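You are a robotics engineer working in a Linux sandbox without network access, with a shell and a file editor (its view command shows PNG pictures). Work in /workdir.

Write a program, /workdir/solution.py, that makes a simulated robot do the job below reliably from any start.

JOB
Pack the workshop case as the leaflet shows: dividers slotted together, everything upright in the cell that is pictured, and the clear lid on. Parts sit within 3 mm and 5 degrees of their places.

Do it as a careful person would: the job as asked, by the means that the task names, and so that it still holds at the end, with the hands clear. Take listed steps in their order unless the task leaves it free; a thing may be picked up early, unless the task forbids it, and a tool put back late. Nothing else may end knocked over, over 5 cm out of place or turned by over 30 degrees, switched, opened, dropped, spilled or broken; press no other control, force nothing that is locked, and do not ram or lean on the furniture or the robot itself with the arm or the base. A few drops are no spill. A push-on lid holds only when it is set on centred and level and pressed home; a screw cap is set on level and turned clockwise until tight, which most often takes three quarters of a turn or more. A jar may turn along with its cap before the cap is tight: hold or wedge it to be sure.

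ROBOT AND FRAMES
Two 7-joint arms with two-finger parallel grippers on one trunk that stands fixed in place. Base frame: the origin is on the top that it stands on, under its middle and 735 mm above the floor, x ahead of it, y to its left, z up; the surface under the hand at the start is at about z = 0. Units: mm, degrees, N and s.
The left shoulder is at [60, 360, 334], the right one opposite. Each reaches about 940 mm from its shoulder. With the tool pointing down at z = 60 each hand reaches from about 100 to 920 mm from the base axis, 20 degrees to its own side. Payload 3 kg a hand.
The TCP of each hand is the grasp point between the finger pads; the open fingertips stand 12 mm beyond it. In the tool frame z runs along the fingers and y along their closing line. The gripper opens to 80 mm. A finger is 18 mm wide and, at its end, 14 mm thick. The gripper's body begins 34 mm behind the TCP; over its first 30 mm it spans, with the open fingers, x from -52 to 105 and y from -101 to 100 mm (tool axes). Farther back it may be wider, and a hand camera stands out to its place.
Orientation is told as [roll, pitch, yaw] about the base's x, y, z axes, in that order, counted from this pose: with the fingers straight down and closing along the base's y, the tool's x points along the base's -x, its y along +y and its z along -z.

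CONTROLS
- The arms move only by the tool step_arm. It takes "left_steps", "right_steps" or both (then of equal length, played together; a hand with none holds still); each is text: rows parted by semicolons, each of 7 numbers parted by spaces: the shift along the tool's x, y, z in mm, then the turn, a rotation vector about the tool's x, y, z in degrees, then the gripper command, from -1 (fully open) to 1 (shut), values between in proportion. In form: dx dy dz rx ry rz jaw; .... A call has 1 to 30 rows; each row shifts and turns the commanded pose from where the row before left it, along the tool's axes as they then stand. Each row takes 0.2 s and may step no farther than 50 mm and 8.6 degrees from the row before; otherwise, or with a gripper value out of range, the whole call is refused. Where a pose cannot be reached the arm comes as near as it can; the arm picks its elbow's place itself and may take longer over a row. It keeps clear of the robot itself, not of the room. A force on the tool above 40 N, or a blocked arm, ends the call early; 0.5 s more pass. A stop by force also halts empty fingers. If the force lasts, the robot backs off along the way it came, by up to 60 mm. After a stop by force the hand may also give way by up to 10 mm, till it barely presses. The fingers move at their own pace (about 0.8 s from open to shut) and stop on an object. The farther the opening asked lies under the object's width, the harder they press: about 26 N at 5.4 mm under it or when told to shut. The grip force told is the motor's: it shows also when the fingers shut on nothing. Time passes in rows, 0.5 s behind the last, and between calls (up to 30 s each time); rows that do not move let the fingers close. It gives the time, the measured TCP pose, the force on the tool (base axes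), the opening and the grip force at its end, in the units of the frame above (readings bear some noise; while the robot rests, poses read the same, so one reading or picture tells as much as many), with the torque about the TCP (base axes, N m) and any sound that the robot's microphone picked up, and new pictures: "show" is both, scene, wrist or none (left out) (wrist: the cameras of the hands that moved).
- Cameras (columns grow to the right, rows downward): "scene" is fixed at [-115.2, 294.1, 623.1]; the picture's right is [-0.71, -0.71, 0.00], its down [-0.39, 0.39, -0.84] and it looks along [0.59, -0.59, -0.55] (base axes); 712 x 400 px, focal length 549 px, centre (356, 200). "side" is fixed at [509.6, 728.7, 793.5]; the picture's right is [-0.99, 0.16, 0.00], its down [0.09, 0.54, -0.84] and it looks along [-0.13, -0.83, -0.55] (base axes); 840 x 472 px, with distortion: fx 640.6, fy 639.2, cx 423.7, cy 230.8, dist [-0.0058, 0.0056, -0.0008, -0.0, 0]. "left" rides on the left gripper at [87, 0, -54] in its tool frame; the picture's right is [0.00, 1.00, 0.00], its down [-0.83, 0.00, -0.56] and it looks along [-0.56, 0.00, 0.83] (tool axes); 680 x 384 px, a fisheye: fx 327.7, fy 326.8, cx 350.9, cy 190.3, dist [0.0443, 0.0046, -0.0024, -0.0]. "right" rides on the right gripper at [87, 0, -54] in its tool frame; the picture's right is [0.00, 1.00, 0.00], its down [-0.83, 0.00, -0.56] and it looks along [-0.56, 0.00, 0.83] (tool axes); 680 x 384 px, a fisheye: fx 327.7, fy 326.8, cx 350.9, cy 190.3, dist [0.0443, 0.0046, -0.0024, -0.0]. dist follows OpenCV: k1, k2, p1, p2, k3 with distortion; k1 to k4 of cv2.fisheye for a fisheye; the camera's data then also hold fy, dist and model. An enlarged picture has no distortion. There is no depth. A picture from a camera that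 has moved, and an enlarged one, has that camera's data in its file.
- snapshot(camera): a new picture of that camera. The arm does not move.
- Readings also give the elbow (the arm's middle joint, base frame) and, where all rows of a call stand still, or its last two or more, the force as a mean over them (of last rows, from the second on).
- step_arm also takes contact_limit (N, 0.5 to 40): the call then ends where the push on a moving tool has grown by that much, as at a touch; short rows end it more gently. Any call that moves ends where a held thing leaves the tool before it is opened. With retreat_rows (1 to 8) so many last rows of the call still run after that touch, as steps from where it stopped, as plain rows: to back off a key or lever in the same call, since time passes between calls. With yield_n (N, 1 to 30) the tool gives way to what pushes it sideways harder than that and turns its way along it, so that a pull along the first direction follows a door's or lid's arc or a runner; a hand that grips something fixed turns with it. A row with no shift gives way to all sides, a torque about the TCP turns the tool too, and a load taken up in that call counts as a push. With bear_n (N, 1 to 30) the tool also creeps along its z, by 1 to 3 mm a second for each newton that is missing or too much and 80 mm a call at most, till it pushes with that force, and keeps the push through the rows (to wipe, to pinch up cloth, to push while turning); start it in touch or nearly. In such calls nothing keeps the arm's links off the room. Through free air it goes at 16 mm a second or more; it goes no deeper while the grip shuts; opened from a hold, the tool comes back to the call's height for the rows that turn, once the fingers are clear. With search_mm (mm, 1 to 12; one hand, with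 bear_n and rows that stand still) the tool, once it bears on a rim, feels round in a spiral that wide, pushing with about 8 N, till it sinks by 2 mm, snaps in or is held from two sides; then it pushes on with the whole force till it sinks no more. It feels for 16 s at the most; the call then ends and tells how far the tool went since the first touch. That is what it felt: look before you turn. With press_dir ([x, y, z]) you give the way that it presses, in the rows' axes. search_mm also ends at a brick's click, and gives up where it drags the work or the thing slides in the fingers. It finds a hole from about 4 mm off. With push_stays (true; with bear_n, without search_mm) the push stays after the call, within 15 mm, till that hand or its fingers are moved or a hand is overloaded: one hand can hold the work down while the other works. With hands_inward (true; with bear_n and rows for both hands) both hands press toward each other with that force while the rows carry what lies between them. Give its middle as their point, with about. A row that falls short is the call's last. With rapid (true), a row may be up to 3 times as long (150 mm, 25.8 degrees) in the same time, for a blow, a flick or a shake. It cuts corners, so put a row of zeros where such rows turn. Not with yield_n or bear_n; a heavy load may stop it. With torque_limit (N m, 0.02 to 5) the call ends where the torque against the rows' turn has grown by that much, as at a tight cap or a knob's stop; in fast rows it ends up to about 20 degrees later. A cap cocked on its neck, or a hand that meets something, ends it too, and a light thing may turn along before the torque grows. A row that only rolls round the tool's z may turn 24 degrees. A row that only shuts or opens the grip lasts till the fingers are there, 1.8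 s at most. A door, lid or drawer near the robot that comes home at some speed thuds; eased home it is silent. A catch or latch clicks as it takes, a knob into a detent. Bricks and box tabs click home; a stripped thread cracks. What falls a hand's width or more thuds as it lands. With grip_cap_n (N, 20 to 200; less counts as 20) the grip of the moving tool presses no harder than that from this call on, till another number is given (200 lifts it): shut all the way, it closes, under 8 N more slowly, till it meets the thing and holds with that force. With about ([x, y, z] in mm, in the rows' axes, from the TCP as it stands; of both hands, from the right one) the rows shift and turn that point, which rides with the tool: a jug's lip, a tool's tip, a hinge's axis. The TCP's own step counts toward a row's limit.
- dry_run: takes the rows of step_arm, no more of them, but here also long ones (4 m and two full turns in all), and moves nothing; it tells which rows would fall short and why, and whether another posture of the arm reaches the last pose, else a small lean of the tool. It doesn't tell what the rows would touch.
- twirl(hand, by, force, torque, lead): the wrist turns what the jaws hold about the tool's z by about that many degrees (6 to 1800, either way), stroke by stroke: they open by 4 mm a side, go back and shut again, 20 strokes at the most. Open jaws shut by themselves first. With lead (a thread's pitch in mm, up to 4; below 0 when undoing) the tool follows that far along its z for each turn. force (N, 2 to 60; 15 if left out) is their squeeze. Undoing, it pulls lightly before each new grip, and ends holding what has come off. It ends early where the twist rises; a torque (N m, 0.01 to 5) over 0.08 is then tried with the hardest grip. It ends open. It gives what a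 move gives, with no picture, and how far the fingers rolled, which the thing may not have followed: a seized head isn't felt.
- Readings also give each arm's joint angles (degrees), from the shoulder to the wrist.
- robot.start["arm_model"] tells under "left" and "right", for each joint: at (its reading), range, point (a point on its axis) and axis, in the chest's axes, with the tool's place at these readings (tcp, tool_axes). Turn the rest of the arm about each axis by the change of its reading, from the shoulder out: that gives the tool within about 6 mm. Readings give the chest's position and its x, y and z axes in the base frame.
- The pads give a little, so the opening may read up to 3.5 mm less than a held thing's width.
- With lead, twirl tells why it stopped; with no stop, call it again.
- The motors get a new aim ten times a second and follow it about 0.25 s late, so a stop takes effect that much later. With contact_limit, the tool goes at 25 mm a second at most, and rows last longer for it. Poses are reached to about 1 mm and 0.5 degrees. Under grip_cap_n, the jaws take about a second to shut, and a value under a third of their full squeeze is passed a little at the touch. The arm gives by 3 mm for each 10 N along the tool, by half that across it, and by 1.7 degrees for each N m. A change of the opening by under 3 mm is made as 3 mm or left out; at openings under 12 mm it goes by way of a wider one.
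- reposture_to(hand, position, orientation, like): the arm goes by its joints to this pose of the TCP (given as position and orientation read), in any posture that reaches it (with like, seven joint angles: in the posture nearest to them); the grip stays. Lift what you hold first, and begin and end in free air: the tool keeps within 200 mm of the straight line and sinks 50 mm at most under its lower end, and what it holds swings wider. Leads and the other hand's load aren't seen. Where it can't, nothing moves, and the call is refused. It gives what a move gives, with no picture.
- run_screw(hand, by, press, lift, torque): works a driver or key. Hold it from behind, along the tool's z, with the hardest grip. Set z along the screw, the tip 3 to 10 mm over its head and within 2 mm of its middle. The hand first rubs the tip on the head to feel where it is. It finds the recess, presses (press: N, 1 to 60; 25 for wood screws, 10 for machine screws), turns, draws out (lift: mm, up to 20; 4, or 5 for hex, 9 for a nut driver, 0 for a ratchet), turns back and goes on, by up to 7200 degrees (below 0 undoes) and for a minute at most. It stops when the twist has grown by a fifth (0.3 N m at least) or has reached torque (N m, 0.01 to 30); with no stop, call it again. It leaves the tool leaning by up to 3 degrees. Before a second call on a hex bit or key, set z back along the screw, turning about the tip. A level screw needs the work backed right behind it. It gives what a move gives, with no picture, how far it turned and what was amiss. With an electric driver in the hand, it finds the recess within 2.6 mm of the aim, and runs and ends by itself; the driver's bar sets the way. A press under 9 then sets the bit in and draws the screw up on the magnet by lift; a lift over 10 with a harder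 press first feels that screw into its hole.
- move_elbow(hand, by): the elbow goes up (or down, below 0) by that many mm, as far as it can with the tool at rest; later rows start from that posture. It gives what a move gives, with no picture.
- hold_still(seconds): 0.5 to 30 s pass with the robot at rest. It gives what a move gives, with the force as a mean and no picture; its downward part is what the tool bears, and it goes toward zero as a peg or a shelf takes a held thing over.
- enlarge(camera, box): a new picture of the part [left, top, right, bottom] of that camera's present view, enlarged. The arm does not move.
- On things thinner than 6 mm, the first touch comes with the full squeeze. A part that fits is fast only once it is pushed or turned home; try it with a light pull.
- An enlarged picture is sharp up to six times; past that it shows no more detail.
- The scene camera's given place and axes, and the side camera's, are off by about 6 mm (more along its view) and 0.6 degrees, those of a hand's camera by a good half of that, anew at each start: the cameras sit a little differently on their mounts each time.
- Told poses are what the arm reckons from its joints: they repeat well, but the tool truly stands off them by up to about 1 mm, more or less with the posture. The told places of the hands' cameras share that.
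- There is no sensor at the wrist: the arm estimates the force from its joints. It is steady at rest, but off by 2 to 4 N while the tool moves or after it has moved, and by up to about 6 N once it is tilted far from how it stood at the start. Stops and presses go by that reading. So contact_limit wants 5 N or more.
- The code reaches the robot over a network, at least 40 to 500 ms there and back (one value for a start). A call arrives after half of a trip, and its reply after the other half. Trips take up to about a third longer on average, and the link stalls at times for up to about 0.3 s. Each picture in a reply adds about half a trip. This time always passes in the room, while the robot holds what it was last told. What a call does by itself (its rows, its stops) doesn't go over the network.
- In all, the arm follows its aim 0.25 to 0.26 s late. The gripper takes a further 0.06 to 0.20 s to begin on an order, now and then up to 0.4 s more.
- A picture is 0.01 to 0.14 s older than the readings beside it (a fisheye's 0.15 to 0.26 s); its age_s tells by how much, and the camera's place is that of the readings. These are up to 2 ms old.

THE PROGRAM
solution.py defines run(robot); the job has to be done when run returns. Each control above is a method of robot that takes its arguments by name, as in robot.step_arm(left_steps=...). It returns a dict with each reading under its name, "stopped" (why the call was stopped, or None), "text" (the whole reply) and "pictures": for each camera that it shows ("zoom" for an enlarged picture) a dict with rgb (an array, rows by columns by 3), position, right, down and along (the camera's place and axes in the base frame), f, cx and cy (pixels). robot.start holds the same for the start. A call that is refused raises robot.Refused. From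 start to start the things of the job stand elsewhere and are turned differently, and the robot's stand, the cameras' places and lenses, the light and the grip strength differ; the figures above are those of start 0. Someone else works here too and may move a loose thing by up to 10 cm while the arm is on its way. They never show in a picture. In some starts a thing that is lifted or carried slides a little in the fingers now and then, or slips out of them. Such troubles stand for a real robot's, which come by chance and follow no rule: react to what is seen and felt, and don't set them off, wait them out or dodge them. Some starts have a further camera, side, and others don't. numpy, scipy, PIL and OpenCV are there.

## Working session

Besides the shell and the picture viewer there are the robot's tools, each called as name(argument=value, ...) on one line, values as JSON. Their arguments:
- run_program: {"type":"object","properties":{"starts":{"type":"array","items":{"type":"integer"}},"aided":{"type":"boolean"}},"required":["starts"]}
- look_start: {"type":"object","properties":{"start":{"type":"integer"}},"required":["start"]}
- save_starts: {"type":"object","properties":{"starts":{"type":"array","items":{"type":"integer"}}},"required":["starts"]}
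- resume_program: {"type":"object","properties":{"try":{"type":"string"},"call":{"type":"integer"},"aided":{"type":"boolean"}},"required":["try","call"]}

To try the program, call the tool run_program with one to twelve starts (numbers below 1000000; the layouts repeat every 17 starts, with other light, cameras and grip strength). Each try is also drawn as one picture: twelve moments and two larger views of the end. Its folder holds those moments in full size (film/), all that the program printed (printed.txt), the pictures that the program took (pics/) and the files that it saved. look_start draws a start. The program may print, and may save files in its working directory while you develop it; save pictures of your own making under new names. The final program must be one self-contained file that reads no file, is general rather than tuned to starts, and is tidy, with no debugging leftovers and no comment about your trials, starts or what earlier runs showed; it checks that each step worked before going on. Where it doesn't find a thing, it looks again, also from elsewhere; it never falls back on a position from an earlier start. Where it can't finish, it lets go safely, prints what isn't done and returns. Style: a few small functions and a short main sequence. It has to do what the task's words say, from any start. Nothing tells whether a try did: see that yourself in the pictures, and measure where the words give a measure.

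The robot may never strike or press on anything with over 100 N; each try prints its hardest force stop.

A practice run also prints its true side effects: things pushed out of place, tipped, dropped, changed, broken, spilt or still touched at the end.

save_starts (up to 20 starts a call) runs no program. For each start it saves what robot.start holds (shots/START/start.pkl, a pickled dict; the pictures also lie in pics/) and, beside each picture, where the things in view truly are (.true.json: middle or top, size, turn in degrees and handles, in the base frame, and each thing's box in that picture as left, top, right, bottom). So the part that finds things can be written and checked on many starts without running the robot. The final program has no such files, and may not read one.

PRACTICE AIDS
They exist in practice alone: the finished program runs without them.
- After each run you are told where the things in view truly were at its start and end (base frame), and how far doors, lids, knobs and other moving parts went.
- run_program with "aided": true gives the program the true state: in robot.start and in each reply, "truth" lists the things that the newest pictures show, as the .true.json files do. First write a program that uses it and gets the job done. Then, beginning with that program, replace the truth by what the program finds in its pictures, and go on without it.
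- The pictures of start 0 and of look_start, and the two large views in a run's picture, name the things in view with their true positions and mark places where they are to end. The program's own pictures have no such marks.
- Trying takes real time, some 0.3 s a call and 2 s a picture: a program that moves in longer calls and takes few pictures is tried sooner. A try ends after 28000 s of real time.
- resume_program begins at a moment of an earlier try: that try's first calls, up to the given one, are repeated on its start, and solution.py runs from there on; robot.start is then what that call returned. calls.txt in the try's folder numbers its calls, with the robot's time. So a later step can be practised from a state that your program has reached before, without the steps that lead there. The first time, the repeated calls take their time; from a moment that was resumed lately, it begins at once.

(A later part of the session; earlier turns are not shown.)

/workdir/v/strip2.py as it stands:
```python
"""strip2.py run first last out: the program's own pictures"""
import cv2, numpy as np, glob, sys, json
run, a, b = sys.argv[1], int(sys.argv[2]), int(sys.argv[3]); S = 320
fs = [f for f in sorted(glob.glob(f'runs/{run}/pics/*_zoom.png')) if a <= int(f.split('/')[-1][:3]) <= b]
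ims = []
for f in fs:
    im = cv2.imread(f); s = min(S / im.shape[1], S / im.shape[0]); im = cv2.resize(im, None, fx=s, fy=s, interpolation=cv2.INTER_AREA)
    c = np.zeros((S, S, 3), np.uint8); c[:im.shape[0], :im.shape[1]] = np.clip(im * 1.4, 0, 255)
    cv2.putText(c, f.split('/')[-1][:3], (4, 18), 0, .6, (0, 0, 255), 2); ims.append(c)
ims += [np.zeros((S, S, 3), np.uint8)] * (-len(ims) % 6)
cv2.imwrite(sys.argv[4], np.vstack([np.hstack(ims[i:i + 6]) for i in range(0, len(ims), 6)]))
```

```bash
cd /workdir && cat src/5_job.py
```

```text
# ---------------------------------------------------------------- what is where

def apart(thing, a, b):
    """How far the thing lies from itself in the two poses: sideways and in height."""
    gaps = apply(a, thing.corners()) - apply(b, thing.corners())
    sideways = norm((a - b)[:2, 3]) if thing.round else norm(gaps[:, :2], axis=1).max()
    return sideways, np.abs(gaps[:, 2]).max()


def find(views, thing, others=(), slack=STANDING, lifts=(0,)):
    """Find the thing anywhere over the board, standing on it or lifted by so much; None if it is not there."""
    pose, score = max((search(views, thing, (350, -370), (210, 320), BOARD + thing.size[2] + lift, None, others)
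                       for lift in lifts), key=itemgetter(1))
    view = min(views, key=lambda v: norm(v.camera[:2, 3] - pose[:2, 3]) - 1000 * v.share(thing, pose))
    pose, support = fit(view, thing, pose, slack)
    return pose if score + support > .7 and score > .25 else None


def refind(view, thing, span, slack=STANDING, lifts=(0,), least=.4):
    """Measure the thing within span of where it is expected; None if it is not there."""
    pose, support = fit(view, thing, thing.pose, slack)
    if support < .8:
        *middle, top, _, _, yaw = figures(thing.pose)
        yaws = yaw + min(3, 180 / norm(thing.size[:2])) * np.arange(-span // 4, span // 4 + 1)
        start, score = max((search([view], thing, middle, span, top + lift, [yaw] if thing.round else yaws)
                            for lift in lifts), key=itemgetter(1))
        if score > .35:
            pose, support = max((pose, support), fit(view, thing, start, slack), key=itemgetter(1))
    return pose if support > least else None


class Scene:
    held = None

    def __init__(self):
        self.case, self.parts, self.leaflet, self.room = make_case(), make_parts(), make_leaflet(), make_room()
        self.lid, self.packed, self.area, self.wood = self.parts[-1], [], None, None

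    def obstacles(self, *but):
        return [thing for thing in (self.room, self.leaflet, self.case, *self.parts)
                if thing.pose is not None and thing not in (self.held, *but)]

    def loose(self):
        return [part for part in self.parts if part not in (self.held, *self.packed)]

    def locate(self, thing, pose):
        """Note where a thing is. The case has its front toward the robot, and takes its contents along."""
        if pose is None:
            raise Trouble(f'the {thing.name} is not where it was looked for')
        if thing is self.case:
            pose = pose if pose[0, 1] > 0 else pose @ frame(yaw=180)
            for part in self.packed:
                part.pose = pose @ inv(thing.pose) @ part.pose
        thing.pose = pose

    def take_stock(self, view):
        """Note how far the things are spread at the start, where the dividers' racks are, and the wood's colour."""
        corners = np.vstack([apply(part.pose, part.corners()) for part in self.parts])[:, :2]
        self.area = np.array([corners.min(0), corners.max(0)])
        self.room.blocks += [(*(part.pose @ frame(end * part.size[0]))[:2, 3], 16, 18, BOARD + 8, 0, 0)
                             for part in self.parts if part.thin for end in (-.32, .32)]
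        self.wood = view.wood(self.case.pose)

    def lookalikes(self, part):
        """Boxes round what could be mistaken for the part."""
        def colour(thing):
            return thing.tint if thing.coloured else thing.thin

        boxes = [other.box(other.pose) for other in self.parts if other is not part and colour(other) == colour(part)]
        boxes.append((self.leaflet.pose @ frame(-12, lean=20) @ frame(z=150), (0, 900, 300)))
        for side in (-1, 1) if part.thin else ():
            boxes += [(self.case.pose @ frame(y=side * 57.5), (233, 5, 0)),
                      (self.case.pose @ frame(side * 113.5), (5, 121, 0))]
        return [(pose, np.add(size, 4)) for pose, size in boxes]

    def greys(self, part):
        """Boxes round what looks grey or white behind the part: the top all round the board, and the clear lid."""
        middle, size = self.area.mean(0), np.ptp(self.area, axis=0) + 30
        boxes = [(frame(*middle + size * way, BOARD), (*size, 1)) for way in product((-1, 0, 1), repeat=2) if any(way)]
        return boxes + [(self.lid.pose @ frame(z=-40), (241, 129, 33))] * (part is not self.lid)

    def hunt_for(self, part, views):
        """Note where a part that has gone astray most likely lies, with any side up. Returns whether it is seen."""
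        maps = [evidence(view, part, self.wood, self.lookalikes(part), self.greys(part)) for view in views]
        pose, score, side = max(((*hunt(views, maps, side, self.area), side) for side in (part, part.flat) if side),
                                key=itemgetter(1))
        x, y, z, roll, lean, yaw = figures(pose)
        tilt, lift = (10, 10) if part is self.lid else (7, 2.5)    # as much as that is taken for none
        if abs(roll) < tilt and abs(lean) < (2 if part.thin else tilt):
            pose = frame(x, y, z if z > BOARD + side.size[2] + lift else BOARD + side.size[2], yaw=yaw)
        note('hunt', part.name, figures(pose), score, side is part, tr(part, pose))
        part.pose = pose @ inv(side.shift)
        return score > .21

    def case_seen(self, view):
        """The case and its contents as one thing, without the edges that are hidden in this view."""
        case, edges, coloured = copy(self.case), [self.case.edges], [False] * len(self.case.edges)
        for part in self.packed:
            own = part.edges[part.edges[:, 4] != 0] if part.thin else part.edges
            pose = inv(self.case.pose) @ part.pose
            edges.append(np.c_[apply(pose, own[:, :3]), own[:, 3:] @ pose[:3, :3].T].round(2))
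            coloured += [not part.thin] * len(own)
        boxes = [part.box(raised(part.pose, -1)) for part in self.packed if not part.thin]
        clear = view.past(boxes, apply(case.pose, np.vstack(edges)[:, :3]))
        case.edges, case.coloured = np.vstack(edges)[clear], np.array(coloured)[clear]
        case.pose = frame(*case.pose[:2, 3], BOARD + case.size[2], yaw=figures(case.pose)[5])
        case.tint = brightness if boxes else WOOD
        return case

    def settle(self, part, pose, tolerance=3.3):
        """Note where a part that is let go has come to rest; if that is its place, it is packed."""
        self.locate(part, pose)
        seat = self.case.pose @ part.place
        x, y, _, _, _, yaw = figures(inv(seat) @ pose)
        level_pose, turn = seat @ frame(x, y, yaw=yaw), (yaw + part.symmetry / 2) % part.symmetry - part.symmetry / 2
        note('result', np.array([x, y, turn, apart(part, pose, level_pose)[1]]))
        if np.hypot(x, y) < tolerance and (part.round or abs(turn) < 6) and apart(part, pose, level_pose)[1] < 6:
            part.pose = seat if part.thin else level_pose
            self.packed.append(part)

    def has_room(self, thing, pose, margin):
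        """Whether the thing could stand there with this margin all round."""
        x, y = (np.linspace(-half, half, int(half)) for half in np.divide(thing.size[:2], 2) + margin)
        ground = apply(pose, np.dstack(np.meshgrid(x, y, 0)).reshape(-1, 3))
        covers = (depth_inside(block, other.pose, ground)
                  for other in self.obstacles(thing.whole, *self.packed) for block in other.blocks)
        return not any(np.any((inside > -1) & (top > BOARD + 1)) for inside, top in covers)

    def free_spots(self, part):
        """Where on the board the part could stand with room around it, the nearest spots first."""
        low, high = self.area
        spots = sorted(product(*map(np.arange, low + 2, high, (12, 12))), key=lambda s: norm(s - part.pose[:2, 3]))
        for spot, yaw in product(spots, figures(self.case.pose)[5] + np.arange(0, part.symmetry, 90)):
            pose = frame(*spot, BOARD + part.size[2], yaw=yaw)
            corners = apply(pose, part.corners())[:, :2]
            if np.all((corners > low) & (corners < high)) and self.has_room(part, pose, 11 if part.whole.small else 3):
                yield pose


# ---------------------------------------------------------------- fitting parts in

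def slot_in(arm, seat):
    """Set a divider on the rim beside its grooves, sweep it across them end by end, and press it home."""
    def goal(along, across, lift):
        return seat @ frame(along, across, lift) @ inv(arm.grip)

    def height():
        return (inv(seat) @ arm.pose @ arm.grip)[2, 3]

    arm.go(goal(0, -4, CASE_DEPTH + 4))
    if not arm.move(goal(0, -4, CASE_DEPTH - 5), step=1, contact_limit=6):
        return False
    rim = height()
    note('rim', figures(inv(seat) @ arm.pose @ arm.grip))
    corners = [(1.2, -2.5), (1.2, 2.5), (-1.2, 2.5), (-1.2, -2.5)] * 2
    arm.move(*[goal(*corner, rim - 1 - (k + 1) // 2) for k, corner in enumerate(corners)],
             goal(0, 0, rim - 6), step=1)
    for _ in range(2):
        arm.move(goal(0, 0, rim - CASE_DEPTH - 4), step=2.5, contact_limit=8)
        stop = height()
        note('sunk', rim - stop)
        if rim - stop > CASE_DEPTH - 2.5:
            return True
        arm.move(*[goal(x, y / 2, stop - 1 - k / 2) for k, (x, y) in enumerate(corners)], goal(0, 0, stop), step=1)
    return False


def level(arm, case, place):
    """Press a divider that has swung in the fingers on the wall that runs along it, so that it is level again."""
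    wall = place.copy()
    wall[:2, 3] = (0, 57.5) if arm.load.size[0] > 200 else (np.copysign(113.5, place[0, 3]), 0)
    wall = raised(case @ wall, CASE_DEPTH)
    arm.go(raised(wall, 25) @ inv(arm.grip))
    if arm.move(raised(wall, -12) @ inv(arm.grip), step=2, contact_limit=26):
        x, y, _, _, _, yaw = figures(arm.pose @ arm.grip)
        arm.grip = inv(arm.pose) @ frame(x, y, wall[2, 3], yaw=yaw)
    arm.go(raised(arm.pose, 30))


def lower_in(arm, seat, drop):
    """Lower a part to its seat, or as near to it as the fingers get; wiggle it if it meets an edge."""
    for wiggle in (1.5, 0):
        arm.move(raised(seat, drop or -3) @ inv(arm.grip), step=3, contact_limit=6)
        note('left', figures(inv(seat) @ arm.pose @ arm.grip), drop)
        if (arm.pose @ arm.grip - seat)[2, 3] < drop + 3:
            return True
        if wiggle:
            corners = wiggle * np.array([(1, 1), (-1, 1), (-1, -1), (1, -1), (1, 1), (0, 0)])
            arm.move(*[frame(x, y, -1.5) @ arm.pose for x, y in corners], step=1)
    return False


# ---------------------------------------------------------------- the job

class Job(Scene):
    def __init__(self, robot):
        super().__init__()
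        self.right = Arm(robot, 'right', (60, -360, 334), (-135, 135), frame(420, -540, 450), (420, -380, 230),
                         ((0, 16), (-55, 36), (55, 36)), frame(425, -130, 260, roll=70))
        self.left = Arm(robot, 'left', (60, 360, 334), (-275, 55), frame(400, 250, 360, yaw=-90), (400, -150, 230),
                        ((-90, 4), (-180, 8), (-260, 28)), frame(425, -130, 260, roll=20, yaw=180))
        self.refused, self.surveys, self.setbacks = robot.Refused, 0, 0

    @property
    def holder(self):
        return next((arm for arm in (self.left, self.right) if arm.load), None)

    @property
    def held(self):
        return self.holder and self.holder.load.whole

    def use(self, arm):
        """Get the other arm out of the way."""
        other = self.left if arm is self.right else self.right
        if norm((other.pose - other.rest)[:3, 3]) > 10:
            other.travel(other.rest, self.obstacles())
            if other is self.left and abs(other.joints[2]) > 60:
                other.straighten()

    def prepare(self, arm):
        self.use(arm)
        if not arm.calibrated:
            self.calibrate(arm)

    def overview(self, ys=(-540, -370, -200)):
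        """Pictures of the board from above, each time from a slightly different place."""
        self.use(self.right)
        x, shift = ((425, 0), (455, 35), (405, -35))[self.surveys % 3]
        views = []
        for y in np.add(ys, shift):
            self.right.travel(frame(x, y, 310, lean=28) @ DOWN, self.obstacles())
            views.append(self.right.look(np.array([(110, y - 230, 40), (590, y + 230, 40)])))
        return views

    def survey(self):
        """Look the whole board over and note where everything is. Returns the views."""
        self.surveys += 1
        if not self.right.calibrated:
            self.locate(self.case, find(self.overview([-370]), self.case, (), ROUGHLY, (-6, 0, 6)))
            self.calibrate(self.right)
        views = self.overview()
        if self.leaflet.pose is None:
            self.leaflet.pose = search(views, self.leaflet, (550, -370), 80, 0, np.arange(-15, 15, .5))[0]
        self.locate(self.case, refind(views[1], self.case_seen(views[1]), 110))
        found = [self.case]
        for part in self.loose():
            pose = None if part.astray else find(views, part, found)
            part.astray = pose is None and self.area is not None
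            if not part.astray:
                self.locate(part, pose)
                found.append(part)
        if self.area is None:
            self.take_stock(views[1])
        return views

    def look_round(self, part):
        """Pictures of the part from four sides."""
        arm, views, middle = self.right, [], part.box(part.pose)[0][:3, 3]
        half = min(part.size[0] / 2, 80) + 30
        for dx, dy in ((0, -150), (-100, 0), (0, 150), (100, 0)):
            pose = frame(middle[0] + dx, middle[1] + dy, 270, lean=32 + dx / 7) @ DOWN @ frame(*-arm.eye[:3, 3])
            arm.travel(arm.nearest_clear(pose, self.obstacles()), self.obstacles())
            views.append(arm.look(middle + half * np.array(list(product((-1, 1), (-1, 1), (0,))))))
        return views

    def track_down(self, part):
        """Find out how a part lies that has gone astray: it may be in its place, or stand on the board."""
        self.hunt_for(part, self.survey())
        views = self.look_round(part)
        if not self.hunt_for(part, views):
            raise Trouble(f'the {part.name} is nowhere to be seen')
        if part.symmetry == 360 and slant(part.pose) < 1:    # only its outline tells which way it faces
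            part.pose = search(views, part, part.pose[:2, 3], 2, part.pose[2, 3])[0]
        x, y, top, _, _, yaw = figures(part.pose)
        standing = frame(x, y, BOARD + part.size[2], yaw=yaw)
        if slant(part.pose) < 1 and top < standing[2, 3] + 5 and self.has_room(part, standing, -3 * (not part.thin)):
            part.pose, part.astray = standing, False
        elif part is not self.lid:    # the lid has to be pressed home
            self.settle(part, part.pose, tolerance=5)

    def find_case(self, arm):
        """Measure the case from close by; returns the view and how far the case has moved."""
        view, expected = arm.look(apply(self.case.pose, self.case.corners())), self.case.pose
< truncated lines 286-336 >
...cles()) > 0:
                return arm, start, end, goal

    def draw_case(self, arm, start, end, goal):
        """Draw the case along gently with the spread fingers inside the wall that leads, anew where it sticks."""
        self.prepare(arm)
        arm.gap = 76
        arm.travel(raised(start, 46), self.obstacles())
        if self.find_case(arm)[1] > 4 or arm.move(start, step=5, contact_limit=7):
            raise Trouble('the fingers do not get into the case')
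        for _ in range(8):
            if not arm.move(end, step=3, contact_limit=12):
                break
        free = arm.pose + (start - end) * 8 / norm(start - end)
        arm.go(free, raised(free, 40))
        self.locate(self.case, goal)
        self.find_case(arm)

    def pick(self, part, plan):
        """Grip the part and lift it. One that stands upright is first measured from close by."""
        arm, twist = plan.arm, frame(yaw=plan.twist)
        self.prepare(arm)
        arm.gap = plan.gap
        arm.travel(backed(part.pose @ twist @ plan.grip, 50), self.obstacles())
        if not part.whole.astray:
            expected = part.pose
            self.locate(part, refind(arm.look(apply(part.pose, part.corners(12))), part, 12))
            if apart(part, part.pose, expected)[0] > 5:
                raise Trouble(f'the {part.name} has been moved')
        arm.grasp(part, part.pose @ twist, plan.grip)
        arm.go(raised(arm.pose, 100 if part.whole.astray else 50))

    def hand_over(self, divider, give, take):
        """Pinch a divider that lies flat by its edges, and pass it to the other hand."""
        giver, taker = give.arm, take.arm
        self.prepare(taker)
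        self.pick(divider.flat.at(divider.pose @ divider.flat.shift), give)
        giver.travel(giver.meeting @ inv(giver.grip), self.obstacles())
        pose, taker.gap = giver.pose @ giver.grip @ inv(divider.flat.shift), 24
        taker.travel(backed(pose @ take.grip, 50), self.obstacles())
        taker.grasp(divider, pose, take.grip)
        giver.load = None
        giver.set_gap(44)
        giver.go(giver.pose @ frame(z=-60))

    def sight(self, arm):
        """Measure how the held part sits in the fingers, and where the case is. Returns whether that worked."""
        part = copy(arm.load)
        outline = apply(arm.grip, part.corners(8))
        outline[:, 0] = np.maximum(outline[:, 0], -40)
        view = arm.look(apply(arm.pose, outline), at_load=True)
        part.pose = arm.pose @ arm.grip
        pose = refind(view, part, 12, HELD if part.small else HELD_LEVEL, (0,) if part.thin else (0, -4, -8))
        if pose is not None:
            arm.grip = inv(arm.pose) @ pose
        if self.find_case(arm)[1] > 6:
            raise Trouble('the case has been moved')
        return pose is not None

    def put_in(self, arm, turn, drop):
        """Bring the held part over its place, aim it from two heights, and fit it in."""
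        part = arm.load
        place = part.place @ turn
        entry = max(part.size[2] - place[2, 3], drop)

        def goal(lift):
            return raised(self.case.pose @ place, lift) @ inv(arm.grip)

        def fits(bias):
            for lift in (8, 4):
                if not self.sight(arm):
                    return False
                arm.go(goal(entry + lift))
            seat = self.case.pose @ place
            if part.thin:
                return slot_in(arm, seat @ frame(bias))
            drop = drop_heights(part, seat, inv(arm.grip), self.obstacles())
            return drop < entry + 4 and lower_in(arm, seat, drop)

        self.use(arm)
        arm.travel(goal(entry + 30), self.obstacles())
        for bias in (0, 1, -1, 1.8, -1.8) if part.thin else (0, 0, 0):
            if part.thin and (bias or part.astray):
                level(arm, self.case.pose, place)
            arm.go(goal(entry + 30))
            if fits(bias):
                return self.let_go_in_case(arm)
            arm.go(raised(arm.pose, (goal(entry + 30) - arm.pose)[2, 3]))
        self.set_down(arm)
        raise Trouble(f'the {part.name} does not go in')

    def let_go_in_case(self, arm):
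        """Let go of the part, the lid after a firm push, and see whether it lies in its place."""
        part = arm.load
        if part is self.lid:
            arm.move(*[raised(arm.pose, -9)] * 3, arm.pose, step=1.5)
        place = inv(self.case.pose) @ arm.pose @ arm.grip
        place = frame(*part.place[:3, 3], yaw=figures(place)[5])
        part.pose, part.astray = self.case.pose @ place, True
        arm.release()
        view = arm.look(apply(part.pose, part.corners())) if part is self.lid else self.find_case(arm)[0]
        part.pose = self.case.pose @ place
        self.settle(part, refind(view, part, 8, LOOSELY, range(0, 30, 7)))

    def plan(self, part, target=None, moved=None, to=None):
        """A grip that brings the part to the target, or else to its place, if one thing were moved or gone."""
        obstacles, start = self.obstacles(part.whole, moved), part.pose
        if moved is part:
            start = to
        elif to is not None:
            obstacles.append(moved.at(to))
        arms = (self.left, self.right) if part.size[0] > 200 else (self.right, self.left)
        target = self.case.pose @ part.place if target is None else target
        return plan_grip(arms, part, start, target, obstacles, variety=4 * max(self.setbacks - 1, 0))

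    def shifts(self, part):
        """Things that can be gripped, each with the spots from which the part is nearer to being packed."""
        movable = [thing for thing in self.loose() if not (thing.thin or thing.astray) and self.plan(thing, thing.pose)]
        movable.sort(key=lambda thing: norm((thing.pose - part.pose)[:2, 3]))
        for target, thing in product((None, part.pose), movable):
            if target is None if thing is part else self.plan(part, target, thing):
                yield thing, (spot for spot in self.free_spots(thing) if self.plan(part, target, thing, spot))
        for thing in movable:
            if thing is not part and norm((thing.pose - part.pose)[:2, 3]) < 150:
                yield thing, (spot for spot in self.free_spots(thing) if norm((spot - part.pose)[:2, 3]) > 200)

    def make_way(self, part):
        """Shift the part to where it can be gripped better, or a thing that keeps the hand from it."""
        for thing, spots in self.shifts(part):
            for spot in spots:
                plan = self.plan(thing, spot)
                if plan:
                    self.pick(thing, plan)
                    return self.set_down(plan.arm, [spot])
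        raise Trouble(f'no grip brings the {part.name} to its place')

    def set_down(self, arm, spots=()):
        """Set the held part down on the board, at one of these spots or else at the nearest free one."""
        part = arm.load
        for spot in chain(spots, self.free_spots(part)):
            if way := plan_release(arm, spot, self.obstacles()):
                part.pose = spot @ way[0]
                self.use(arm)
                arm.travel(raised(part.pose, 52) @ inv(arm.grip), self.obstacles())
                if arm.touch_down(part.pose @ inv(arm.grip)) > 20:
                    raise Trouble(f'something is in the way where the {part.name} was to stand')
                return arm.release()
        raise Trouble(f'there is no room to set the {part.name} down')

    def plan_rescue(self, part, ahead=True):
        """How to set a fallen part down upright, or so that it can be righted next: stand-in, grip and spot."""
        def can_be_righted(pose):
            return self.plan_handover(part.at(pose)) if part.thin else self.plan_rescue(part.at(pose), False)

        for stand_in in stand_ins(part):
            upright = slant(stand_in.shift) < 45
            if (upright or ahead) and self.plan(stand_in, stand_in.pose):
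                for spot in islice(self.free_spots(stand_in), 0, None, 1 if upright or part.thin else 5):
                    plan = self.plan(stand_in, spot)
                    if plan and (upright or can_be_righted(spot @ inv(stand_in.shift))):
                        return stand_in, plan, spot

    def plan_handover(self, divider):
        """Only on the board does the one notch of a short divider show for sure which edge is its top."""
        sure = divider.size[0] > 200 or divider.pose[2, 3] < BOARD + 8
        return sure and slant(divider.pose) > 50 and plan_handover(
            (self.left, self.right), divider, self.case.pose @ divider.place, self.obstacles(divider.whole))

    def pushes(self, part):
        """Heading, length and offset of pushes: first those after which a flat divider can be handed over,
        at once or after another push sideways; then random ones."""
        if part.thin and slant(part.pose) > 50:
            x, y, _, _, _, yaw = figures(part.pose @ part.flat.shift)
            moves = product(range(10, 100, 10), range(-60, 61, 20), range(0, 360, 90))
            for length, aside, turn in sorted(moves, key=lambda move: move[0] + 4 * abs(move[1])):
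                way = [frame(x, y, BOARD + 3, yaw=yaw + turn) @ frame(a * length, b * aside, yaw=-turn)
                       for a, b in ((.5, 0), (1, 0), (1, .5), (1, 1))]
                if (all(self.has_room(part.flat, pose, margin) for pose, margin in zip(way, (-5, -3, -3, -1)))
                        and self.plan_handover(part.at(way[-1] @ inv(part.flat.shift)))):
                    yield yaw + turn, length + 3, 0
        for heading in DICE.normal(np.degrees(np.arctan2(*-part.pose[1::-1, 2])), 70, 60):
            yield heading, 25, DICE.uniform(-.4, .4) * part.thin

    def nudge(self, part):
        """Push a part that cannot be gripped, near its top, with the side of the shut fingers."""
        skin = apply(part.pose, surface(part.box(part.pose)[1], part.round)[:, :3])
        level = max(skin[:, 2].max() - 12, skin[:, 2].min(), BOARD)
        skin = skin[skin[:, 2] >= level]
        point = Thing(part.name, (1, 1, 1), None, None, 360, depths=(0,))
        point.whole, point.small, point.sheet, point.turns = part, False, True, np.arange(0, 360, 90)
        for heading, length, offset in self.pushes(part):
            aim = frame(*(skin.mean(0) + offset * part.size[0] * part.pose[:3, 0])[:2], level, yaw=heading)
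            along, across, _ = apply(inv(aim), skin).T
            start = aim @ frame(along[np.abs(across) < 14].min(initial=0) - 19)
            if plan := self.plan(point.at(start), start @ frame(length + 5)):
                arm, plan.arm.gap = plan.arm, 0
                self.use(arm)
                arm.travel(raised(start @ plan.grip, 30), self.obstacles())
                if arm.touch_down(start @ plan.grip) < 3:
                    clear = raised(arm.pose, 1.3)
                    arm.move(clear, frame(*start[:3, 0] * (length + 5)) @ clear, step=3, contact_limit=10)
                return arm.go(raised(arm.pose, 50))
        raise Trouble(f'the {part.name} lies where the hands do not get at it')

    def rescue(self, part):
        """One step that brings a fallen part upright onto the board, or a divider upright into a hand."""
        if DICE.random() < (self.setbacks - 2) / 10:    # the same grip would only fail again
            self.nudge(part)
        elif plan := part.thin and slant(part.pose) <= 50 and self.plan(part):
            self.pick(part, plan)
        elif plans := part.thin and self.plan_handover(part):
            self.hand_over(part, *plans)
        elif move := self.plan_rescue(part):
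            stand_in, plan, spot = move
            self.pick(stand_in, plan)
            self.set_down(plan.arm, [spot])
        else:
            self.nudge(part)

    def advance(self, part):
        """One step that brings the part to its place, or at least nearer to it."""
        if draw := self.setbacks < 5 and self.plan_draw():
            self.draw_case(*draw)
        elif arm := self.holder:
            if way := arm.load is part and plan_release(arm, self.case.pose @ part.place, self.obstacles()):
                self.put_in(arm, *way)
            else:
                self.set_down(arm)
        elif part.astray:
            self.track_down(part)
            if part.astray and part not in self.packed:
                self.rescue(part)
        elif plan := self.plan(part):
            self.pick(part, plan)
        else:
            self.make_way(part)

    def check_centred(self, part):
        """A round part has play in its cell: if it is off the middle and can be gripped, it has to go in anew."""
        off = norm((part.pose - self.case.pose @ part.place)[:2, 3])
        if part.round and off > 1.9 and self.setbacks < 5 and self.plan(part):
            print(f'the {part.name} stands {off:.1f} mm off the middle of its cell')
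            self.packed.remove(part)
            part.astray, self.setbacks = False, self.setbacks + 1

    def withdraw(self):
        """Raise both hands clear; one that has lost its load opens first."""
        for arm in (self.left, self.right):
            if arm.load and not arm.holds():
                arm.load.whole.astray, arm.load = True, None
                arm.set_gap(20)
            arm.move(raised(arm.pose, max(140 - arm.pose[2, 3], 0)))

    def pack(self, part):
        """Pack this part, looking everything over anew after each setback. Returns whether it is packed."""
        self.setbacks, unsure = 0, self.area is None
        for _ in range(40):
            if part in self.packed:
                self.check_centred(part)
            if part in self.packed or self.setbacks > 9:
                break
            try:
                if unsure:
                    self.withdraw()
                    self.survey()
                else:
                    self.advance(part)
                unsure = False
            except (Trouble, self.refused) as trouble:
                print(trouble)
                self.setbacks, unsure = self.setbacks + 1, True
        return part in self.packed

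    def stand_clear(self):
        """Set down what is still held, if need be right under the hand, and bring both hands to rest."""
        for attempt in range(3):
            try:
                self.withdraw()
                if (arm := self.holder) and attempt:
                    arm.touch_down(raised(arm.pose, BOARD + 16 - arm.pose[2, 3]))
                    arm.release()
                elif arm:
                    self.set_down(arm)
                self.use(self.left)
                return self.use(self.right)
            except (Trouble, self.refused) as trouble:
                print(trouble)


def run(robot):
    job = Job(robot)
    for part in job.parts:
        if not job.pack(part):
            break
    job.stand_clear()
    missing = [part.name for part in job.parts if part not in job.packed]
    print('Not packed: ' + ', '.join(missing) if missing else 'The case is packed and its lid is on.')
```

```bash
cd /workdir && python3 v/strip2.py 055_start613 875 919 v/a.png && sed -n 280,340p src/5_job.py && cat v/meas.py
```

```text
        elif part is not self.lid:    # the lid has to be pressed home
            self.settle(part, part.pose, tolerance=5)

    def find_case(self, arm):
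        """Measure the case from close by; returns the view and how far the case has moved."""
        view, expected = arm.look(apply(self.case.pose, self.case.corners())), self.case.pose
        self.locate(self.case, refind(view, self.case_seen(view), 8, least=.25 if arm.load is self.lid else .4))
        return view, apart(self.case, self.case.pose, expected)[0]

    def calibrate(self, arm):
        """Work out how the hand's camera sits, and its colour cast, from how it sees the case from three sides."""
        seen, wood = [], np.zeros(3)
        for yaw, lean in arm.outlooks:
            pose = frame(*self.case.pose[:3, 3], 0, lean, yaw) @ DOWN
            pose = pose @ frame(*-apply(arm.eye, np.array([[0, 0, 230 + 10 * self.setbacks]]))[0])
            arm.travel(arm.nearest_clear(pose, self.obstacles()), self.obstacles())
            view = arm.look(apply(self.case.pose, self.case.corners(15)))
            pose = refind(view, self.case_seen(view), 20, ROUGHLY, range(-12, 13, 3))
            if pose is None:
                raise Trouble('the case is not where it was')
            seen.append((view.camera, inv(view.camera) @ pose))
            wood += view.wood(pose)

        def misfit(x):
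            case = frame(x[6], x[7], BOARD + self.case.size[2], yaw=x[8])
            errors = [figures(inv(case) @ camera @ frame(*x[:6]) @ pose) for camera, pose in seen]
            return np.r_[(errors / np.repeat((.4, .1), 3)).ravel(), x[:6] / np.repeat((4, .5), 3)]

        result = least_squares(misfit, np.r_[np.zeros(6), figures(pose)[[0, 1, 5]]])
        note('mount', result.x[:6], np.abs(result.fun).max())
        if np.abs(result.fun).max() > 5:
            raise Trouble('the views of the case do not agree')
        arm.mount, arm.balance, arm.calibrated = frame(*result.x[:6]), WOOD_COLOUR * wood.mean() / wood, True
        note('balance', arm.side, arm.balance)

    def case_move(self):
        """The next move, aside or else outward, to where the empty case is in good reach and takes the long divider."""
        case, divider = self.case, self.parts[0]
        moves = np.array(list(product(range(-40, 41, 10), (0, *range(4, 90, 2)), range(-8, 9, 2))))
        moves = moves[np.abs(moves[:, 2]) <= moves[:, 1] / 4]    # it swings round only as it is drawn outward
        costs = np.abs(moves - (0, max(CASE_DISTANCE - case.pose[0, 3], 0), 0)) @ (.3, 1, .5) + 8 * moves.any(1)
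        for aside, out, turn in () if self.packed or divider.astray else moves[costs.argsort()]:
            goal = case.pose @ frame(aside, out, yaw=turn)
            stops = [(case.pose @ frame(aside), 0)] * bool(aside) + [(goal, 4)] * bool(out)
            if (all(self.has_room(case, *stop) for stop in stops)
                    and self.plan(divider, goal @ divider.place, case, goal)):
                return frame(aside) if aside else frame(0, out, yaw=turn)
        return frame()

    def plan_draw(self):
        """The arm that makes the case's next move, its first and last pose and where the case is then; or None."""
        move = self.case_move()
        goal, way = self.case.pose @ move, np.sign(move[:3, 3])
        for arm, lean in product((self.right, self.left), range(0, 53, 4)) if way.any() else ():
            end = goal @ frame(*way * (58.5, 47, 0), yaw=90) @ grip_pose(lean, 0, 8)
            start = frame(*-self.case.pose[:3, :3] @ (move[:3, 3] + 15 * way + (0, 0, 10))) @ end
            if not arm.load and arm.reaches(start) and arm.reaches(end) and headroom(start, 76, self.obstacles()) > 0:
                return arm, start, end, goal

    def draw_case(self, arm, start, end, goal):
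        """Draw the case along gently with the spread fingers inside the wall that leads, anew where it sticks."""
"""meas.py run...: offsets of the near-row parts in the case, measured in each picture that shows the case"""
import sys, json, glob, re
exec(''.join(open(f'src/{n}.py').read() for n in ('1_things', '2_vision', '3_arm', '4_plan', '5_job')))
note = lambda *a: None
np.set_printoptions(precision=1, suppress=True, linewidth=220, sign='+', floatmode='fixed')
CASE = {}
for f in ('v/end046.py', 'v/end047.py'):
    for m in re.finditer(r'^(\d+): \((\d+),(-\d+),(-\d+),', open(f).read(), re.M): CASE[int(m[1])] = [int(m[k]) for k in (2, 3, 4)]
def load(f):
    d = json.load(open(f)); d['rgb'] = cv2.imread(f[:-5] + '.png')[..., ::-1]
    return View(d, np.eye(4), [])
for run in sys.argv[1:]:
    print('==', run); s = Scene(); x, y, yaw = CASE[int(run.split('start')[1])]
    for f in sorted(glob.glob(f'runs/{run}/pics/*_zoom.json'))[-27:]:
        v = load(f); s.case.pose = frame(x, y, 42, yaw=yaw)
        if v.share(s.case, s.case.pose) < .6: continue
        s.packed = s.parts[:10]
        for p in s.parts: p.pose = s.case.pose @ p.place
        c = s.case_seen(v); pose = refind(v, c, 10, ROUGHLY, (-4, 0, 4), .3)
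        if pose is None: continue
        pose, sup = fit(v, c.at(pose), pose, ROUGHLY); out = []
        for k in (8, 10, 11, 12):
            p = s.parts[k]; q, su = fit(v, p, pose @ p.place, np.array([4, 4, .1, .1, .1, 1]))
            out.append('%s %s' % (p.name[:6], '%s %.1f (%.2f)' % (figures(inv(pose @ p.place) @ q)[:2], norm(figures(inv(pose @ p.place) @ q)[:2]), su) if su > .55 else ' ' * 22))
        print(f.split('/')[-1][:3], 'case %.2f' % sup, figures(pose)[[0, 1, 5]], ' | '.join(out))
```

View /workdir/v/a.png

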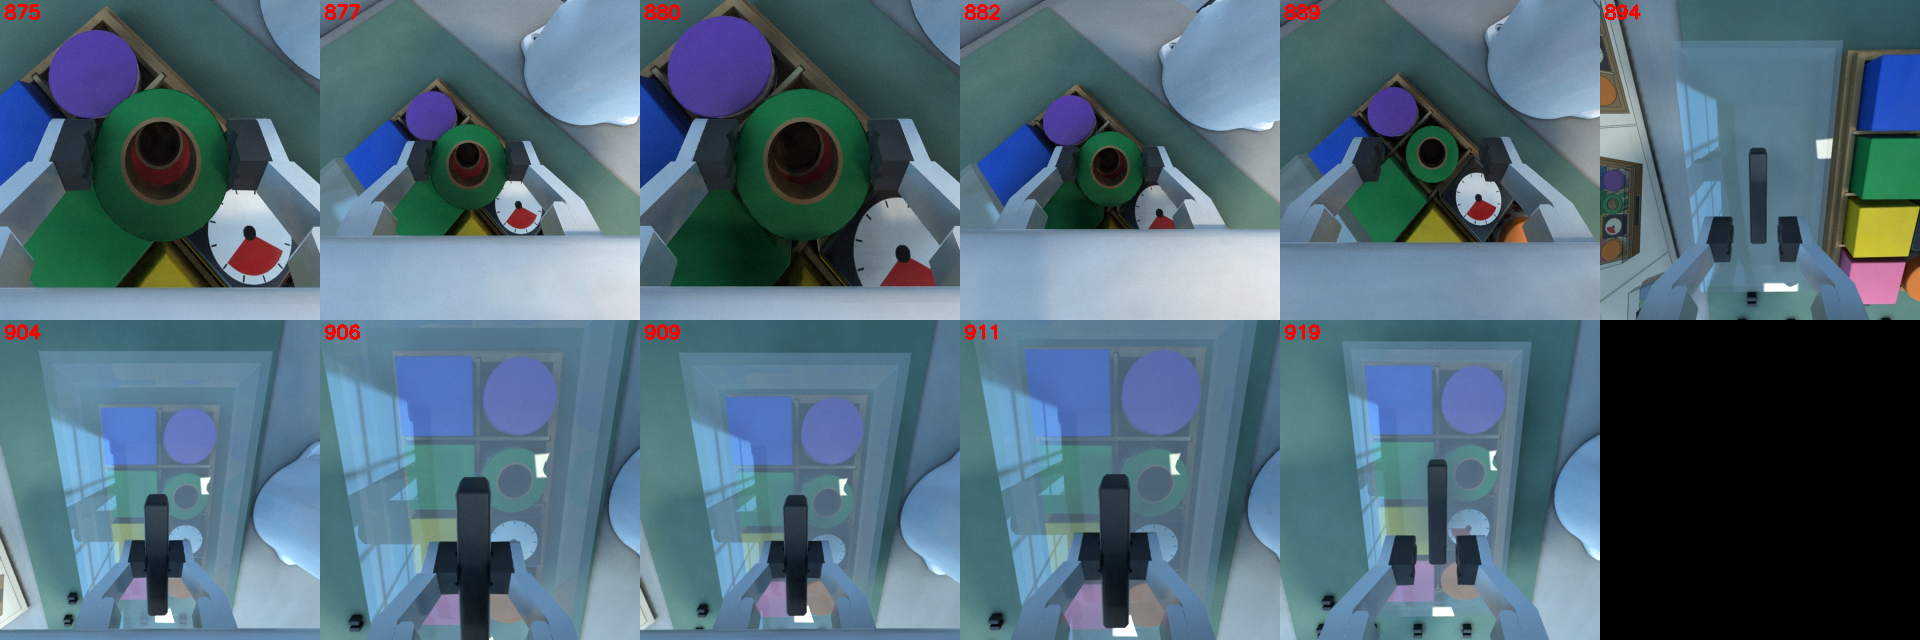

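```bash
cd /workdir && cat src/1_things.py && sed -n 1,60p src/2_vision.py
```

```text
"""Pack the workshop case as its leaflet shows.

Lengths are in mm, angles in degrees, poses are 4x4 matrices in the base frame.
Things are found by fitting their outlines to pictures from the hand cameras.
"""
from collections import namedtuple
from copy import copy
from itertools import chain, islice, permutations, product
from operator import itemgetter

import cv2
import numpy as np
from numpy.linalg import inv, norm
from scipy import fft
from scipy.ndimage import gaussian_filter1d
from scipy.optimize import least_squares
from scipy.spatial.transform import Rotation

BOARD = 8           # height of the work board
WALL = -700         # y of the wall to the right
CASE_DEPTH = 28     # from the case's rim down to its floor
PITCH = 56          # from one cell to the next
CASE_DISTANCE = 285  # nearer to the robot than this, the hands hardly get at the case
WOOD_COLOUR = np.array((1.13, 1.04, .82))    # red, green and blue in a picture without a colour cast
DOWN = np.diag([-1., 1., -1., 1.])
DICE = np.random.default_rng(0)


class Trouble(Exception):
    """A step did not work."""


# ---------------------------------------------------------------- geometry

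def frame(x=0, y=0, z=0, roll=0, lean=0, yaw=0):
    pose = np.eye(4)
    pose[:3, :3] = Rotation.from_euler('xyz', [roll, lean, yaw], degrees=True).as_matrix()
    pose[:3, 3] = x, y, z
    return pose


def figures(pose):
    """The six numbers from which frame() builds this pose."""
    return np.r_[pose[:3, 3], Rotation.from_matrix(pose[:3, :3]).as_euler('xyz', degrees=True)]


def apply(pose, points):
    return points @ np.swapaxes(pose[..., :3, :3], -1, -2) + pose[..., None, :3, 3]


def raised(pose, by):
    return frame(z=by) @ pose


def backed(tool, by):
    """The tool's pose so far back along the steepest line that runs between its fingers."""
    up = np.cross(tool[:3, 1], np.cross((0, 0, 1), tool[:3, 1]))
    return frame(*by * up / norm(up)) @ tool


def slant(pose):
    return np.degrees(np.arccos(np.clip(pose[2, 2], -1, 1)))


QUARTER_TURNS = np.array([frame(0, 0, 0, roll, lean, yaw) for yaw in range(0, 360, 90)
                          for roll, lean in ((0, 0), (90, 0), (180, 0), (270, 0), (0, 90), (0, 270))])


# ---------------------------------------------------------------- things

def line(start, end, normal, count):
    """Points of an edge, each with the direction that leads off the thing's face."""
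    share = (np.arange(count)[:, None] + .5) / count
    return np.c_[(1 - share) * start + share * end, np.tile(normal, (count, 1))]


def rectangle(length, width, x=0, z=0, out=1, spacing=3):
    a, b = length / 2, width / 2
    along, across = max(3, int(length / spacing)), max(3, int(width / spacing))
    keep = min(a - 1.5, a * .95), max(b - 1.5, b * .5)
    return np.vstack([edge for s in (-1, 1) for edge in (
        line((x - keep[0], s * b, z), (x + keep[0], s * b, z), (0, s * out, 0), along),
        line((x + s * a, -keep[1], z), (x + s * a, keep[1], z), (s * out, 0, 0), across))])


def circle(diameter, out=1, start=0, end=360):
    angle = np.radians(np.arange(start + 3, end, 6))
    radial = np.c_[np.cos(angle), np.sin(angle), 0 * angle]
    return np.c_[radial * diameter / 2, radial * out]


def surface(size, drum=False):
    """A skin all over a box or a drum.

    Each row: a point, its outward direction times its share, and how it shows the thing's own colour and white.
    """
    faces = []
    for axis, side in product(range(3), (-1, 1)):
        ticks = [(np.arange(n) + .5) / n - .5 for n in np.maximum(np.array(size) // 5, 2)]
        ticks[axis] = side / 2
        spots = np.stack(np.meshgrid(*ticks), -1).reshape(-1, 3)
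        normals = np.tile(np.eye(3)[axis] * side * np.prod(size) / size[axis] / len(spots), (len(spots), 1))
        if drum and axis < 2:
            angle = np.pi / 2 * (axis + 1 - side + spots[:, 1 - axis])
            spots[:, :2] = np.c_[np.cos(angle), np.sin(angle)] / 2
            normals[:, :2] = spots[:, :2] * norm(normals[0]) * np.pi / 2
        face = np.c_[(spots - (0, 0, .5)) * size, normals / 2000, np.tile((1, 0), (len(spots), 1))]
        faces.append(face[norm(spots[:, :2], axis=1) < (.51 if drum else 1)])
    return np.vstack(faces)


def seam(edges, weight=1):
    """A skin along the edges of a level face: just inside it has the thing's colour, just outside it has not."""
    return np.vstack([np.c_[edges[:, :3] + out * edges[:, 3:],
                            np.tile((0, 0, weight / len(edges), colour, 0), (len(edges), 1))]
                      for out, colour in ((-1.3, 1), (1.3, -1.15))])


def hue(degrees, saturation):
    """A tint: turns a picture into a map in which faces of this colour are bright."""
    def tint(rgb):
        h, s, v = cv2.split(cv2.cvtColor(rgb, cv2.COLOR_RGB2HSV))
        off = np.abs((h - degrees + 180) % 360 - 180)
        return v * np.clip(2 - off / 14, 0, 1) * np.clip(5 * s / saturation - 3, 0, 1)
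    return tint


def blend(*weights):
    return lambda rgb: rgb @ np.float32(weights)


def brightness(rgb):
    return rgb.max(-1)


WOOD, GREEN = blend(1, .3, -.3), hue(147, .68)


class Thing:
    """A rigid thing. Its pose is the middle of its top, with x along its length.

    tint, edges: how it is found when it stands upright; skin: how it is found when it has fallen.
    symmetry: the least turn after which it is the same again.
    blocks: its solid parts as (x, y, length, width, top, corner radius, slope).
    offsets, depths, turns: where along it, how far down and in which directions it may be gripped.
    """
    pose = place = flat = None
    astray = False      # it has fallen, or is not known to stand upright
    sheet = False       # it is so low that the fingertips have to go down to what it lies on
    poise = .01         # how much it speaks for a pose that the right side is up

    def __init__(self, name, size, tint, edges, symmetry, skin=None, blocks=None, offsets=(0,), depths=(12,)):
        self.name, self.size, self.tint, self.edges, self.skin = name, size, tint, edges, skin
        self.symmetry, self.round, self.coloured = symmetry, symmetry < 90, symmetry <= 90
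        self.blocks = blocks or [(0, 0, *size[:2], 0, size[0] / 2 * self.round, 0)]
        self.width, self.thin, self.small = self.blocks[0][3], min(size) == 3, size[0] < 60
        self.offsets, self.depths = offsets, depths
        self.turns = np.arange(0, 360, min(symmetry, 90) if self.small else 180)
        self.whole, self.shift = self, frame()

    def corners(self, margin=0):
        """The corners of the top, in the thing's own frame."""
        return np.array([(x * (self.size[0] / 2 + margin), y * (self.size[1] / 2 + margin), self.edges[:, 2].min())
                         for x, y in product((-1, 1), repeat=2)])

    def box(self, pose):
        """What cannot be seen through when the thing has this pose: the pose of its middle, and its size."""
        height = -self.blocks[-1][4] or self.size[2]
        return pose @ frame(z=-height / 2), (*self.blocks[0][2:4], height)

    def at(self, pose):
        """This thing as it would be at another pose."""
        other = copy(self)
        other.pose = pose
        return other

    def extent(self, turn):
        """Its size along the axes of a frame that is turned against it."""
        axes = np.abs(turn[:3, :3].T)
        if self.round:
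            axes[:, :2] = norm(axes[:, :2], axis=1, keepdims=True) / 2
        return (axes @ self.size).round(1)

    def stand_in(self, turn, offsets, depths):
        """An upright box that stands for this thing with another side up, to plan a grip with."""
        size = self.extent(turn)
        other = Thing(self.name, size, self.tint, rectangle(*size[:2]), 360, None, None, offsets, depths)
        other.whole, other.shift = self.whole, frame(z=-self.size[2] / 2) @ turn @ frame(z=size[2] / 2)
        other.small, other.sheet, other.turns = False, self.thin and slant(turn) > 45, np.array([0, 180])
        return other if self.pose is None else other.at(self.pose @ other.shift)


def cell(column, row, top):
    """A pose in the case: columns count from the left, row 1 is the far one, -1 the near one."""
    return frame((column - 1.5) * PITCH, row * PITCH / 2, top - CASE_DEPTH)


def make_case():
    rim = np.vstack([rectangle(232.9, 120.8), rectangle(221, 109, out=-1)])
    walls = [wall for s in (-1, 1) for wall in (
        (0, s * 59.5, 241, 10, 0, 0, 0), (s * 115.5, 0, 10, 129, 0, 0, 0))]
    return Thing('case', (241, 129, 34), WOOD, rim, 180, None, walls + [(0, 0, 241, 129, -CASE_DEPTH, 0, 0)])


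def make_divider(name, length, notches, notched_edge, offsets):
    """notched_edge is 1 where the notches are cut into the top edge, -1 where into the bottom edge."""
    def outline(width, count):
        return [edge for s in (-1, 1) for edge in (
            line((-length / 2, s * width / 2, 0), (length / 2, s * width / 2, 0), (0, s, 0), 24),
            line((s * length / 2, 1 - width / 2, 0), (s * length / 2, width / 2 - 1, 0), (s, 0, 0), count))]

    sides, gaps = rectangle(length, 3), notches if notched_edge > 0 else ()
    edges = [sides[[all(abs(x - gap) > 4 for gap in gaps) for x in sides[:, 0]]]]
    for s in (-1, 1):
        edges.append(line((s * length / 2, -.8, 0), (s * length / 2, .8, 0), (s, 0, 0), 9))
        edges += [line((x - s * 2.1, -.8, -1.2), (x - s * 2.1, .8, -1.2), (s, 0, 0), 3) for x in gaps]
    divider = Thing(name, (length, 3, 28), WOOD, np.vstack(edges), 180, seam(np.vstack(outline(3, 4)), .75),
                    None, offsets, (16,))
    cuts = [line((x - s * 1.7, 2 * notched_edge, 0), (x - s * 1.7, 13 * notched_edge, 0), (s, 0, 0), 3 // len(notches))
            for x, s in product(notches, (-1, 1))]
    divider.flat = divider.stand_in(frame(roll=90), np.arange(length / 2 - 6, 30, -4), (3,))
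    divider.flat.skin, divider.flat.turns = seam(np.vstack(outline(28, 10) + cuts)), np.array([0])
    return divider


def make_cube(name, tint):
    return Thing(name, (50, 50, 46), tint, rectangle(49.6, 49.6), 90, surface((50, 50, 46)), None, (0, 8, -8), (14, 9))


def make_tub(name, tint):
    skin = surface((50, 50, 45), drum=True)
    skin[skin[:, 2] < -9, 6:] = 0, .6
    return Thing(name, (50, 50, 45), tint, circle(49.3), 15, skin, depths=(14, 9))


def make_roll(name, tint):
    edges, skin = np.vstack([circle(49.1), circle(28.6, out=-1)[::2]]), surface((50, 50, 22), drum=True)
    skin[norm(skin[:, :2], axis=1) < 14, 6] = -1
    skin[skin[:, 5] == 0, 6:] = .7
    return Thing(name, (50, 50, 22), tint, edges, 15, skin, depths=(8,))


def make_timer():
    across = np.array([np.cos(np.radians(198)), np.sin(np.radians(198)), 0])
    dial = np.vstack([circle(40), circle(33.4, -1, 96, 192), line((0, 5, 0), (0, 15, 0), (-1, 0, 0), 15),
                      line(5 * across, 15 * across, np.cross(across, (0, 0, 1)), 15)])
    skin = surface((50, 50, 40))
    skin[norm(skin[:, :3], axis=1) < 20, 6:] = 0, 1
    return Thing('timer', (50, 50, 40), blend(0, .5, .5), dial, 360, skin, None, (0, 8, -8), (12, 9))


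def make_lid():
    outline = np.vstack([rectangle(79.4, 13.4, spacing=1.5), rectangle(241, 129, z=-24, out=-1, spacing=5)])
    handle, feet = surface((80, 14, 24)), np.pad(list(product((-120, 120), (-64, 64), (-57,))), ((0, 0), (0, 5)))
    lid = Thing('lid', (241, 129, 57), blend(0, -.3, -.7), outline, 180, np.vstack([handle[handle[:, 5] >= 0], feet]),
                [(0, 0, 80, 14, 0, 0, 0), (0, 0, 241, 129, -24, 0, 0)], (0, 14, 28), (18,))
    lid.poise = .6
    return lid


def make_parts():
    """What goes into the case, in the leaflet's order, each with its place in the case."""
    plan = [
        (make_divider('long divider', 226, (-PITCH, 0, PITCH), 1, (28, -28)), frame()),
        *[(make_divider('short divider', 114, (0,), -1, (24, 30, -28)), frame(x, yaw=90)) for x in (-PITCH, 0, PITCH)],
        (make_cube('pink cube', hue(318, .3)), cell(0, 1, 46)),
        (make_cube('yellow cube', hue(57, .65)), cell(1, 1, 46)),
        (make_cube('green cube', GREEN), cell(2, 1, 46)),
        (make_cube('blue cube', hue(223, .72)), cell(3, 1, 46)),
        (make_tub('pin tub', hue(26, .66)), cell(0, -1, 45)),
        (make_timer(), cell(1, -1, 40)),
        (make_roll('red roll', hue(0, .58)), cell(2, -1, 22)),
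        (make_tub('magnet tub', hue(262, .42)), cell(3, -1, 45)),
        (make_roll('green roll', GREEN), cell(2, -1, 44)),
        (make_lid(), frame(z=49))]
    for part, place in plan:
        part.place = place
    return [part for part, _ in plan]


def make_leaflet():
    """The leaflet leans back from its foot, whose middle is its pose; x leads away from the robot."""
    slope, edges = np.tan(np.radians(70)), []
    for inset, out in ((0, 1), (7, -1), (9, 1)):    # the paper's edge and both sides of a printed line
        edges.append(line((inset / slope, -200, inset), (inset / slope, 200, inset), (-out, 0, 0), 50))
        for z, s in product((25, 55, 85), (-1, 1)):
            y = s * (210 - inset)
            edges.append(line((z / slope - 6, y, z), (z / slope + 6, y, z), (0, s * out, 0), 8))
    return Thing('leaflet', (0, 420, -BOARD), blend(1, .5, -.5), np.vstack(edges), 360, None,
                 [(51, 0, 102, 420, 140, 0, slope), (152, 0, 100, 420, 280, 0, 0)])


def make_room():
    """What never moves: the wall, the right arm's pedestal and the workplace next to this one."""
    room = Thing('room', (0, 0, 0), None, None, 360, None, [
        (400, 0, 1000, 1600, BOARD, 0, 0), (400, WALL - 100, 1000, 200, 2000, 0, 0),
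        (60, -360, 204, 204, 500, 102, 0), (400, 213, 500, 400, 115, 0, 0)])
    room.pose = frame()
    return room


# ---------------------------------------------------------------- vision

# How far the six figures of a pose may be off when a fit begins.
STANDING = np.array([4, 4, .4, .15, .15, 4])        # a thing on the board
ROUGHLY = np.array([5, 5, 5, 1, 1, 3])              # the same, seen by a camera that is not yet calibrated
HELD = np.array([2, 2, 2, 1, 1, 2])                 # a small part in the fingers
HELD_LEVEL = np.array([1.5, 1, 1, .05, .3, 1])      # a long part in the fingers
LOOSELY = np.array([2, 2, 3, 2, 2, 3])              # a part that was let go in the case


def camera_pose(picture):
    pose = frame(*picture['position'])
    axes = np.c_[picture['right'], picture['down'], picture['along']]
    pose[:3, :3] = Rotation.from_matrix(axes).as_matrix()
    return pose


class View:
    """A picture without distortion, and where its camera stood."""

    def __init__(self, picture, mount, balance, boxes):
        self.camera = camera_pose(picture) @ mount
        self.rgb = cv2.GaussianBlur(np.float32(picture['rgb'] * balance / 255), (0, 0), .6)
        self.f, self.centre = picture['f'], np.array([picture['cx'], picture['cy']])
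        self.free = self.cells_past(boxes)

    def project(self, points):
        """The pixels of these points, and how many pixels a millimetre spans there."""
        local = (points - self.camera[:3, 3]) @ self.camera[:3, :3]
        scale = self.f / np.maximum(local[..., 2], 1)
        return self.centre + local[..., :2] * scale[..., None], scale

    def past(self, boxes, points):
        """Whether the camera sees these points past all the boxes."""
        clear = np.full(points.shape[:-1], True)
        for pose, size in boxes:
            eye, ends = apply(inv(pose), self.camera[None, :3, 3]), apply(inv(pose), points)
            low, high = ((side * np.array(size) - eye) / (ends - eye) for side in (-.5, .5))
            clear &= np.minimum(low, high).max(-1) > np.minimum(np.maximum(low, high).min(-1), 1)
        return clear

    def cells_past(self, boxes):
        """For each cell of 4 x 4 pixels: whether none of these boxes is seen there."""
        rays = (np.mgrid[2:self.rgb.shape[1]:4, 2:self.rgb.shape[0]:4].transpose(1, 2, 0) - self.centre) / self.f
        free = self.past(boxes, apply(self.camera, 1000 * np.dstack([rays, np.ones(rays.shape[:2])])))
        return np.pad(free[1:-1, 1:-1], 1)

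    def shows(self, pixels):
        cells = np.clip(pixels / 4, 0, np.array(self.free.shape) - 1).astype(int)
        return self.free[cells[..., 0], cells[..., 1]]

    def share(self, thing, pose):
        """How much of the thing's outline is in view."""
        return self.shows(self.project(apply(pose, thing.edges[:, :3]))[0]).mean()

    def wood(self, case):
        """The colour of the rim of the case, which has this pose."""
        rim = self.project(apply(case, rectangle(227, 115)[:, :3]))[0]
```

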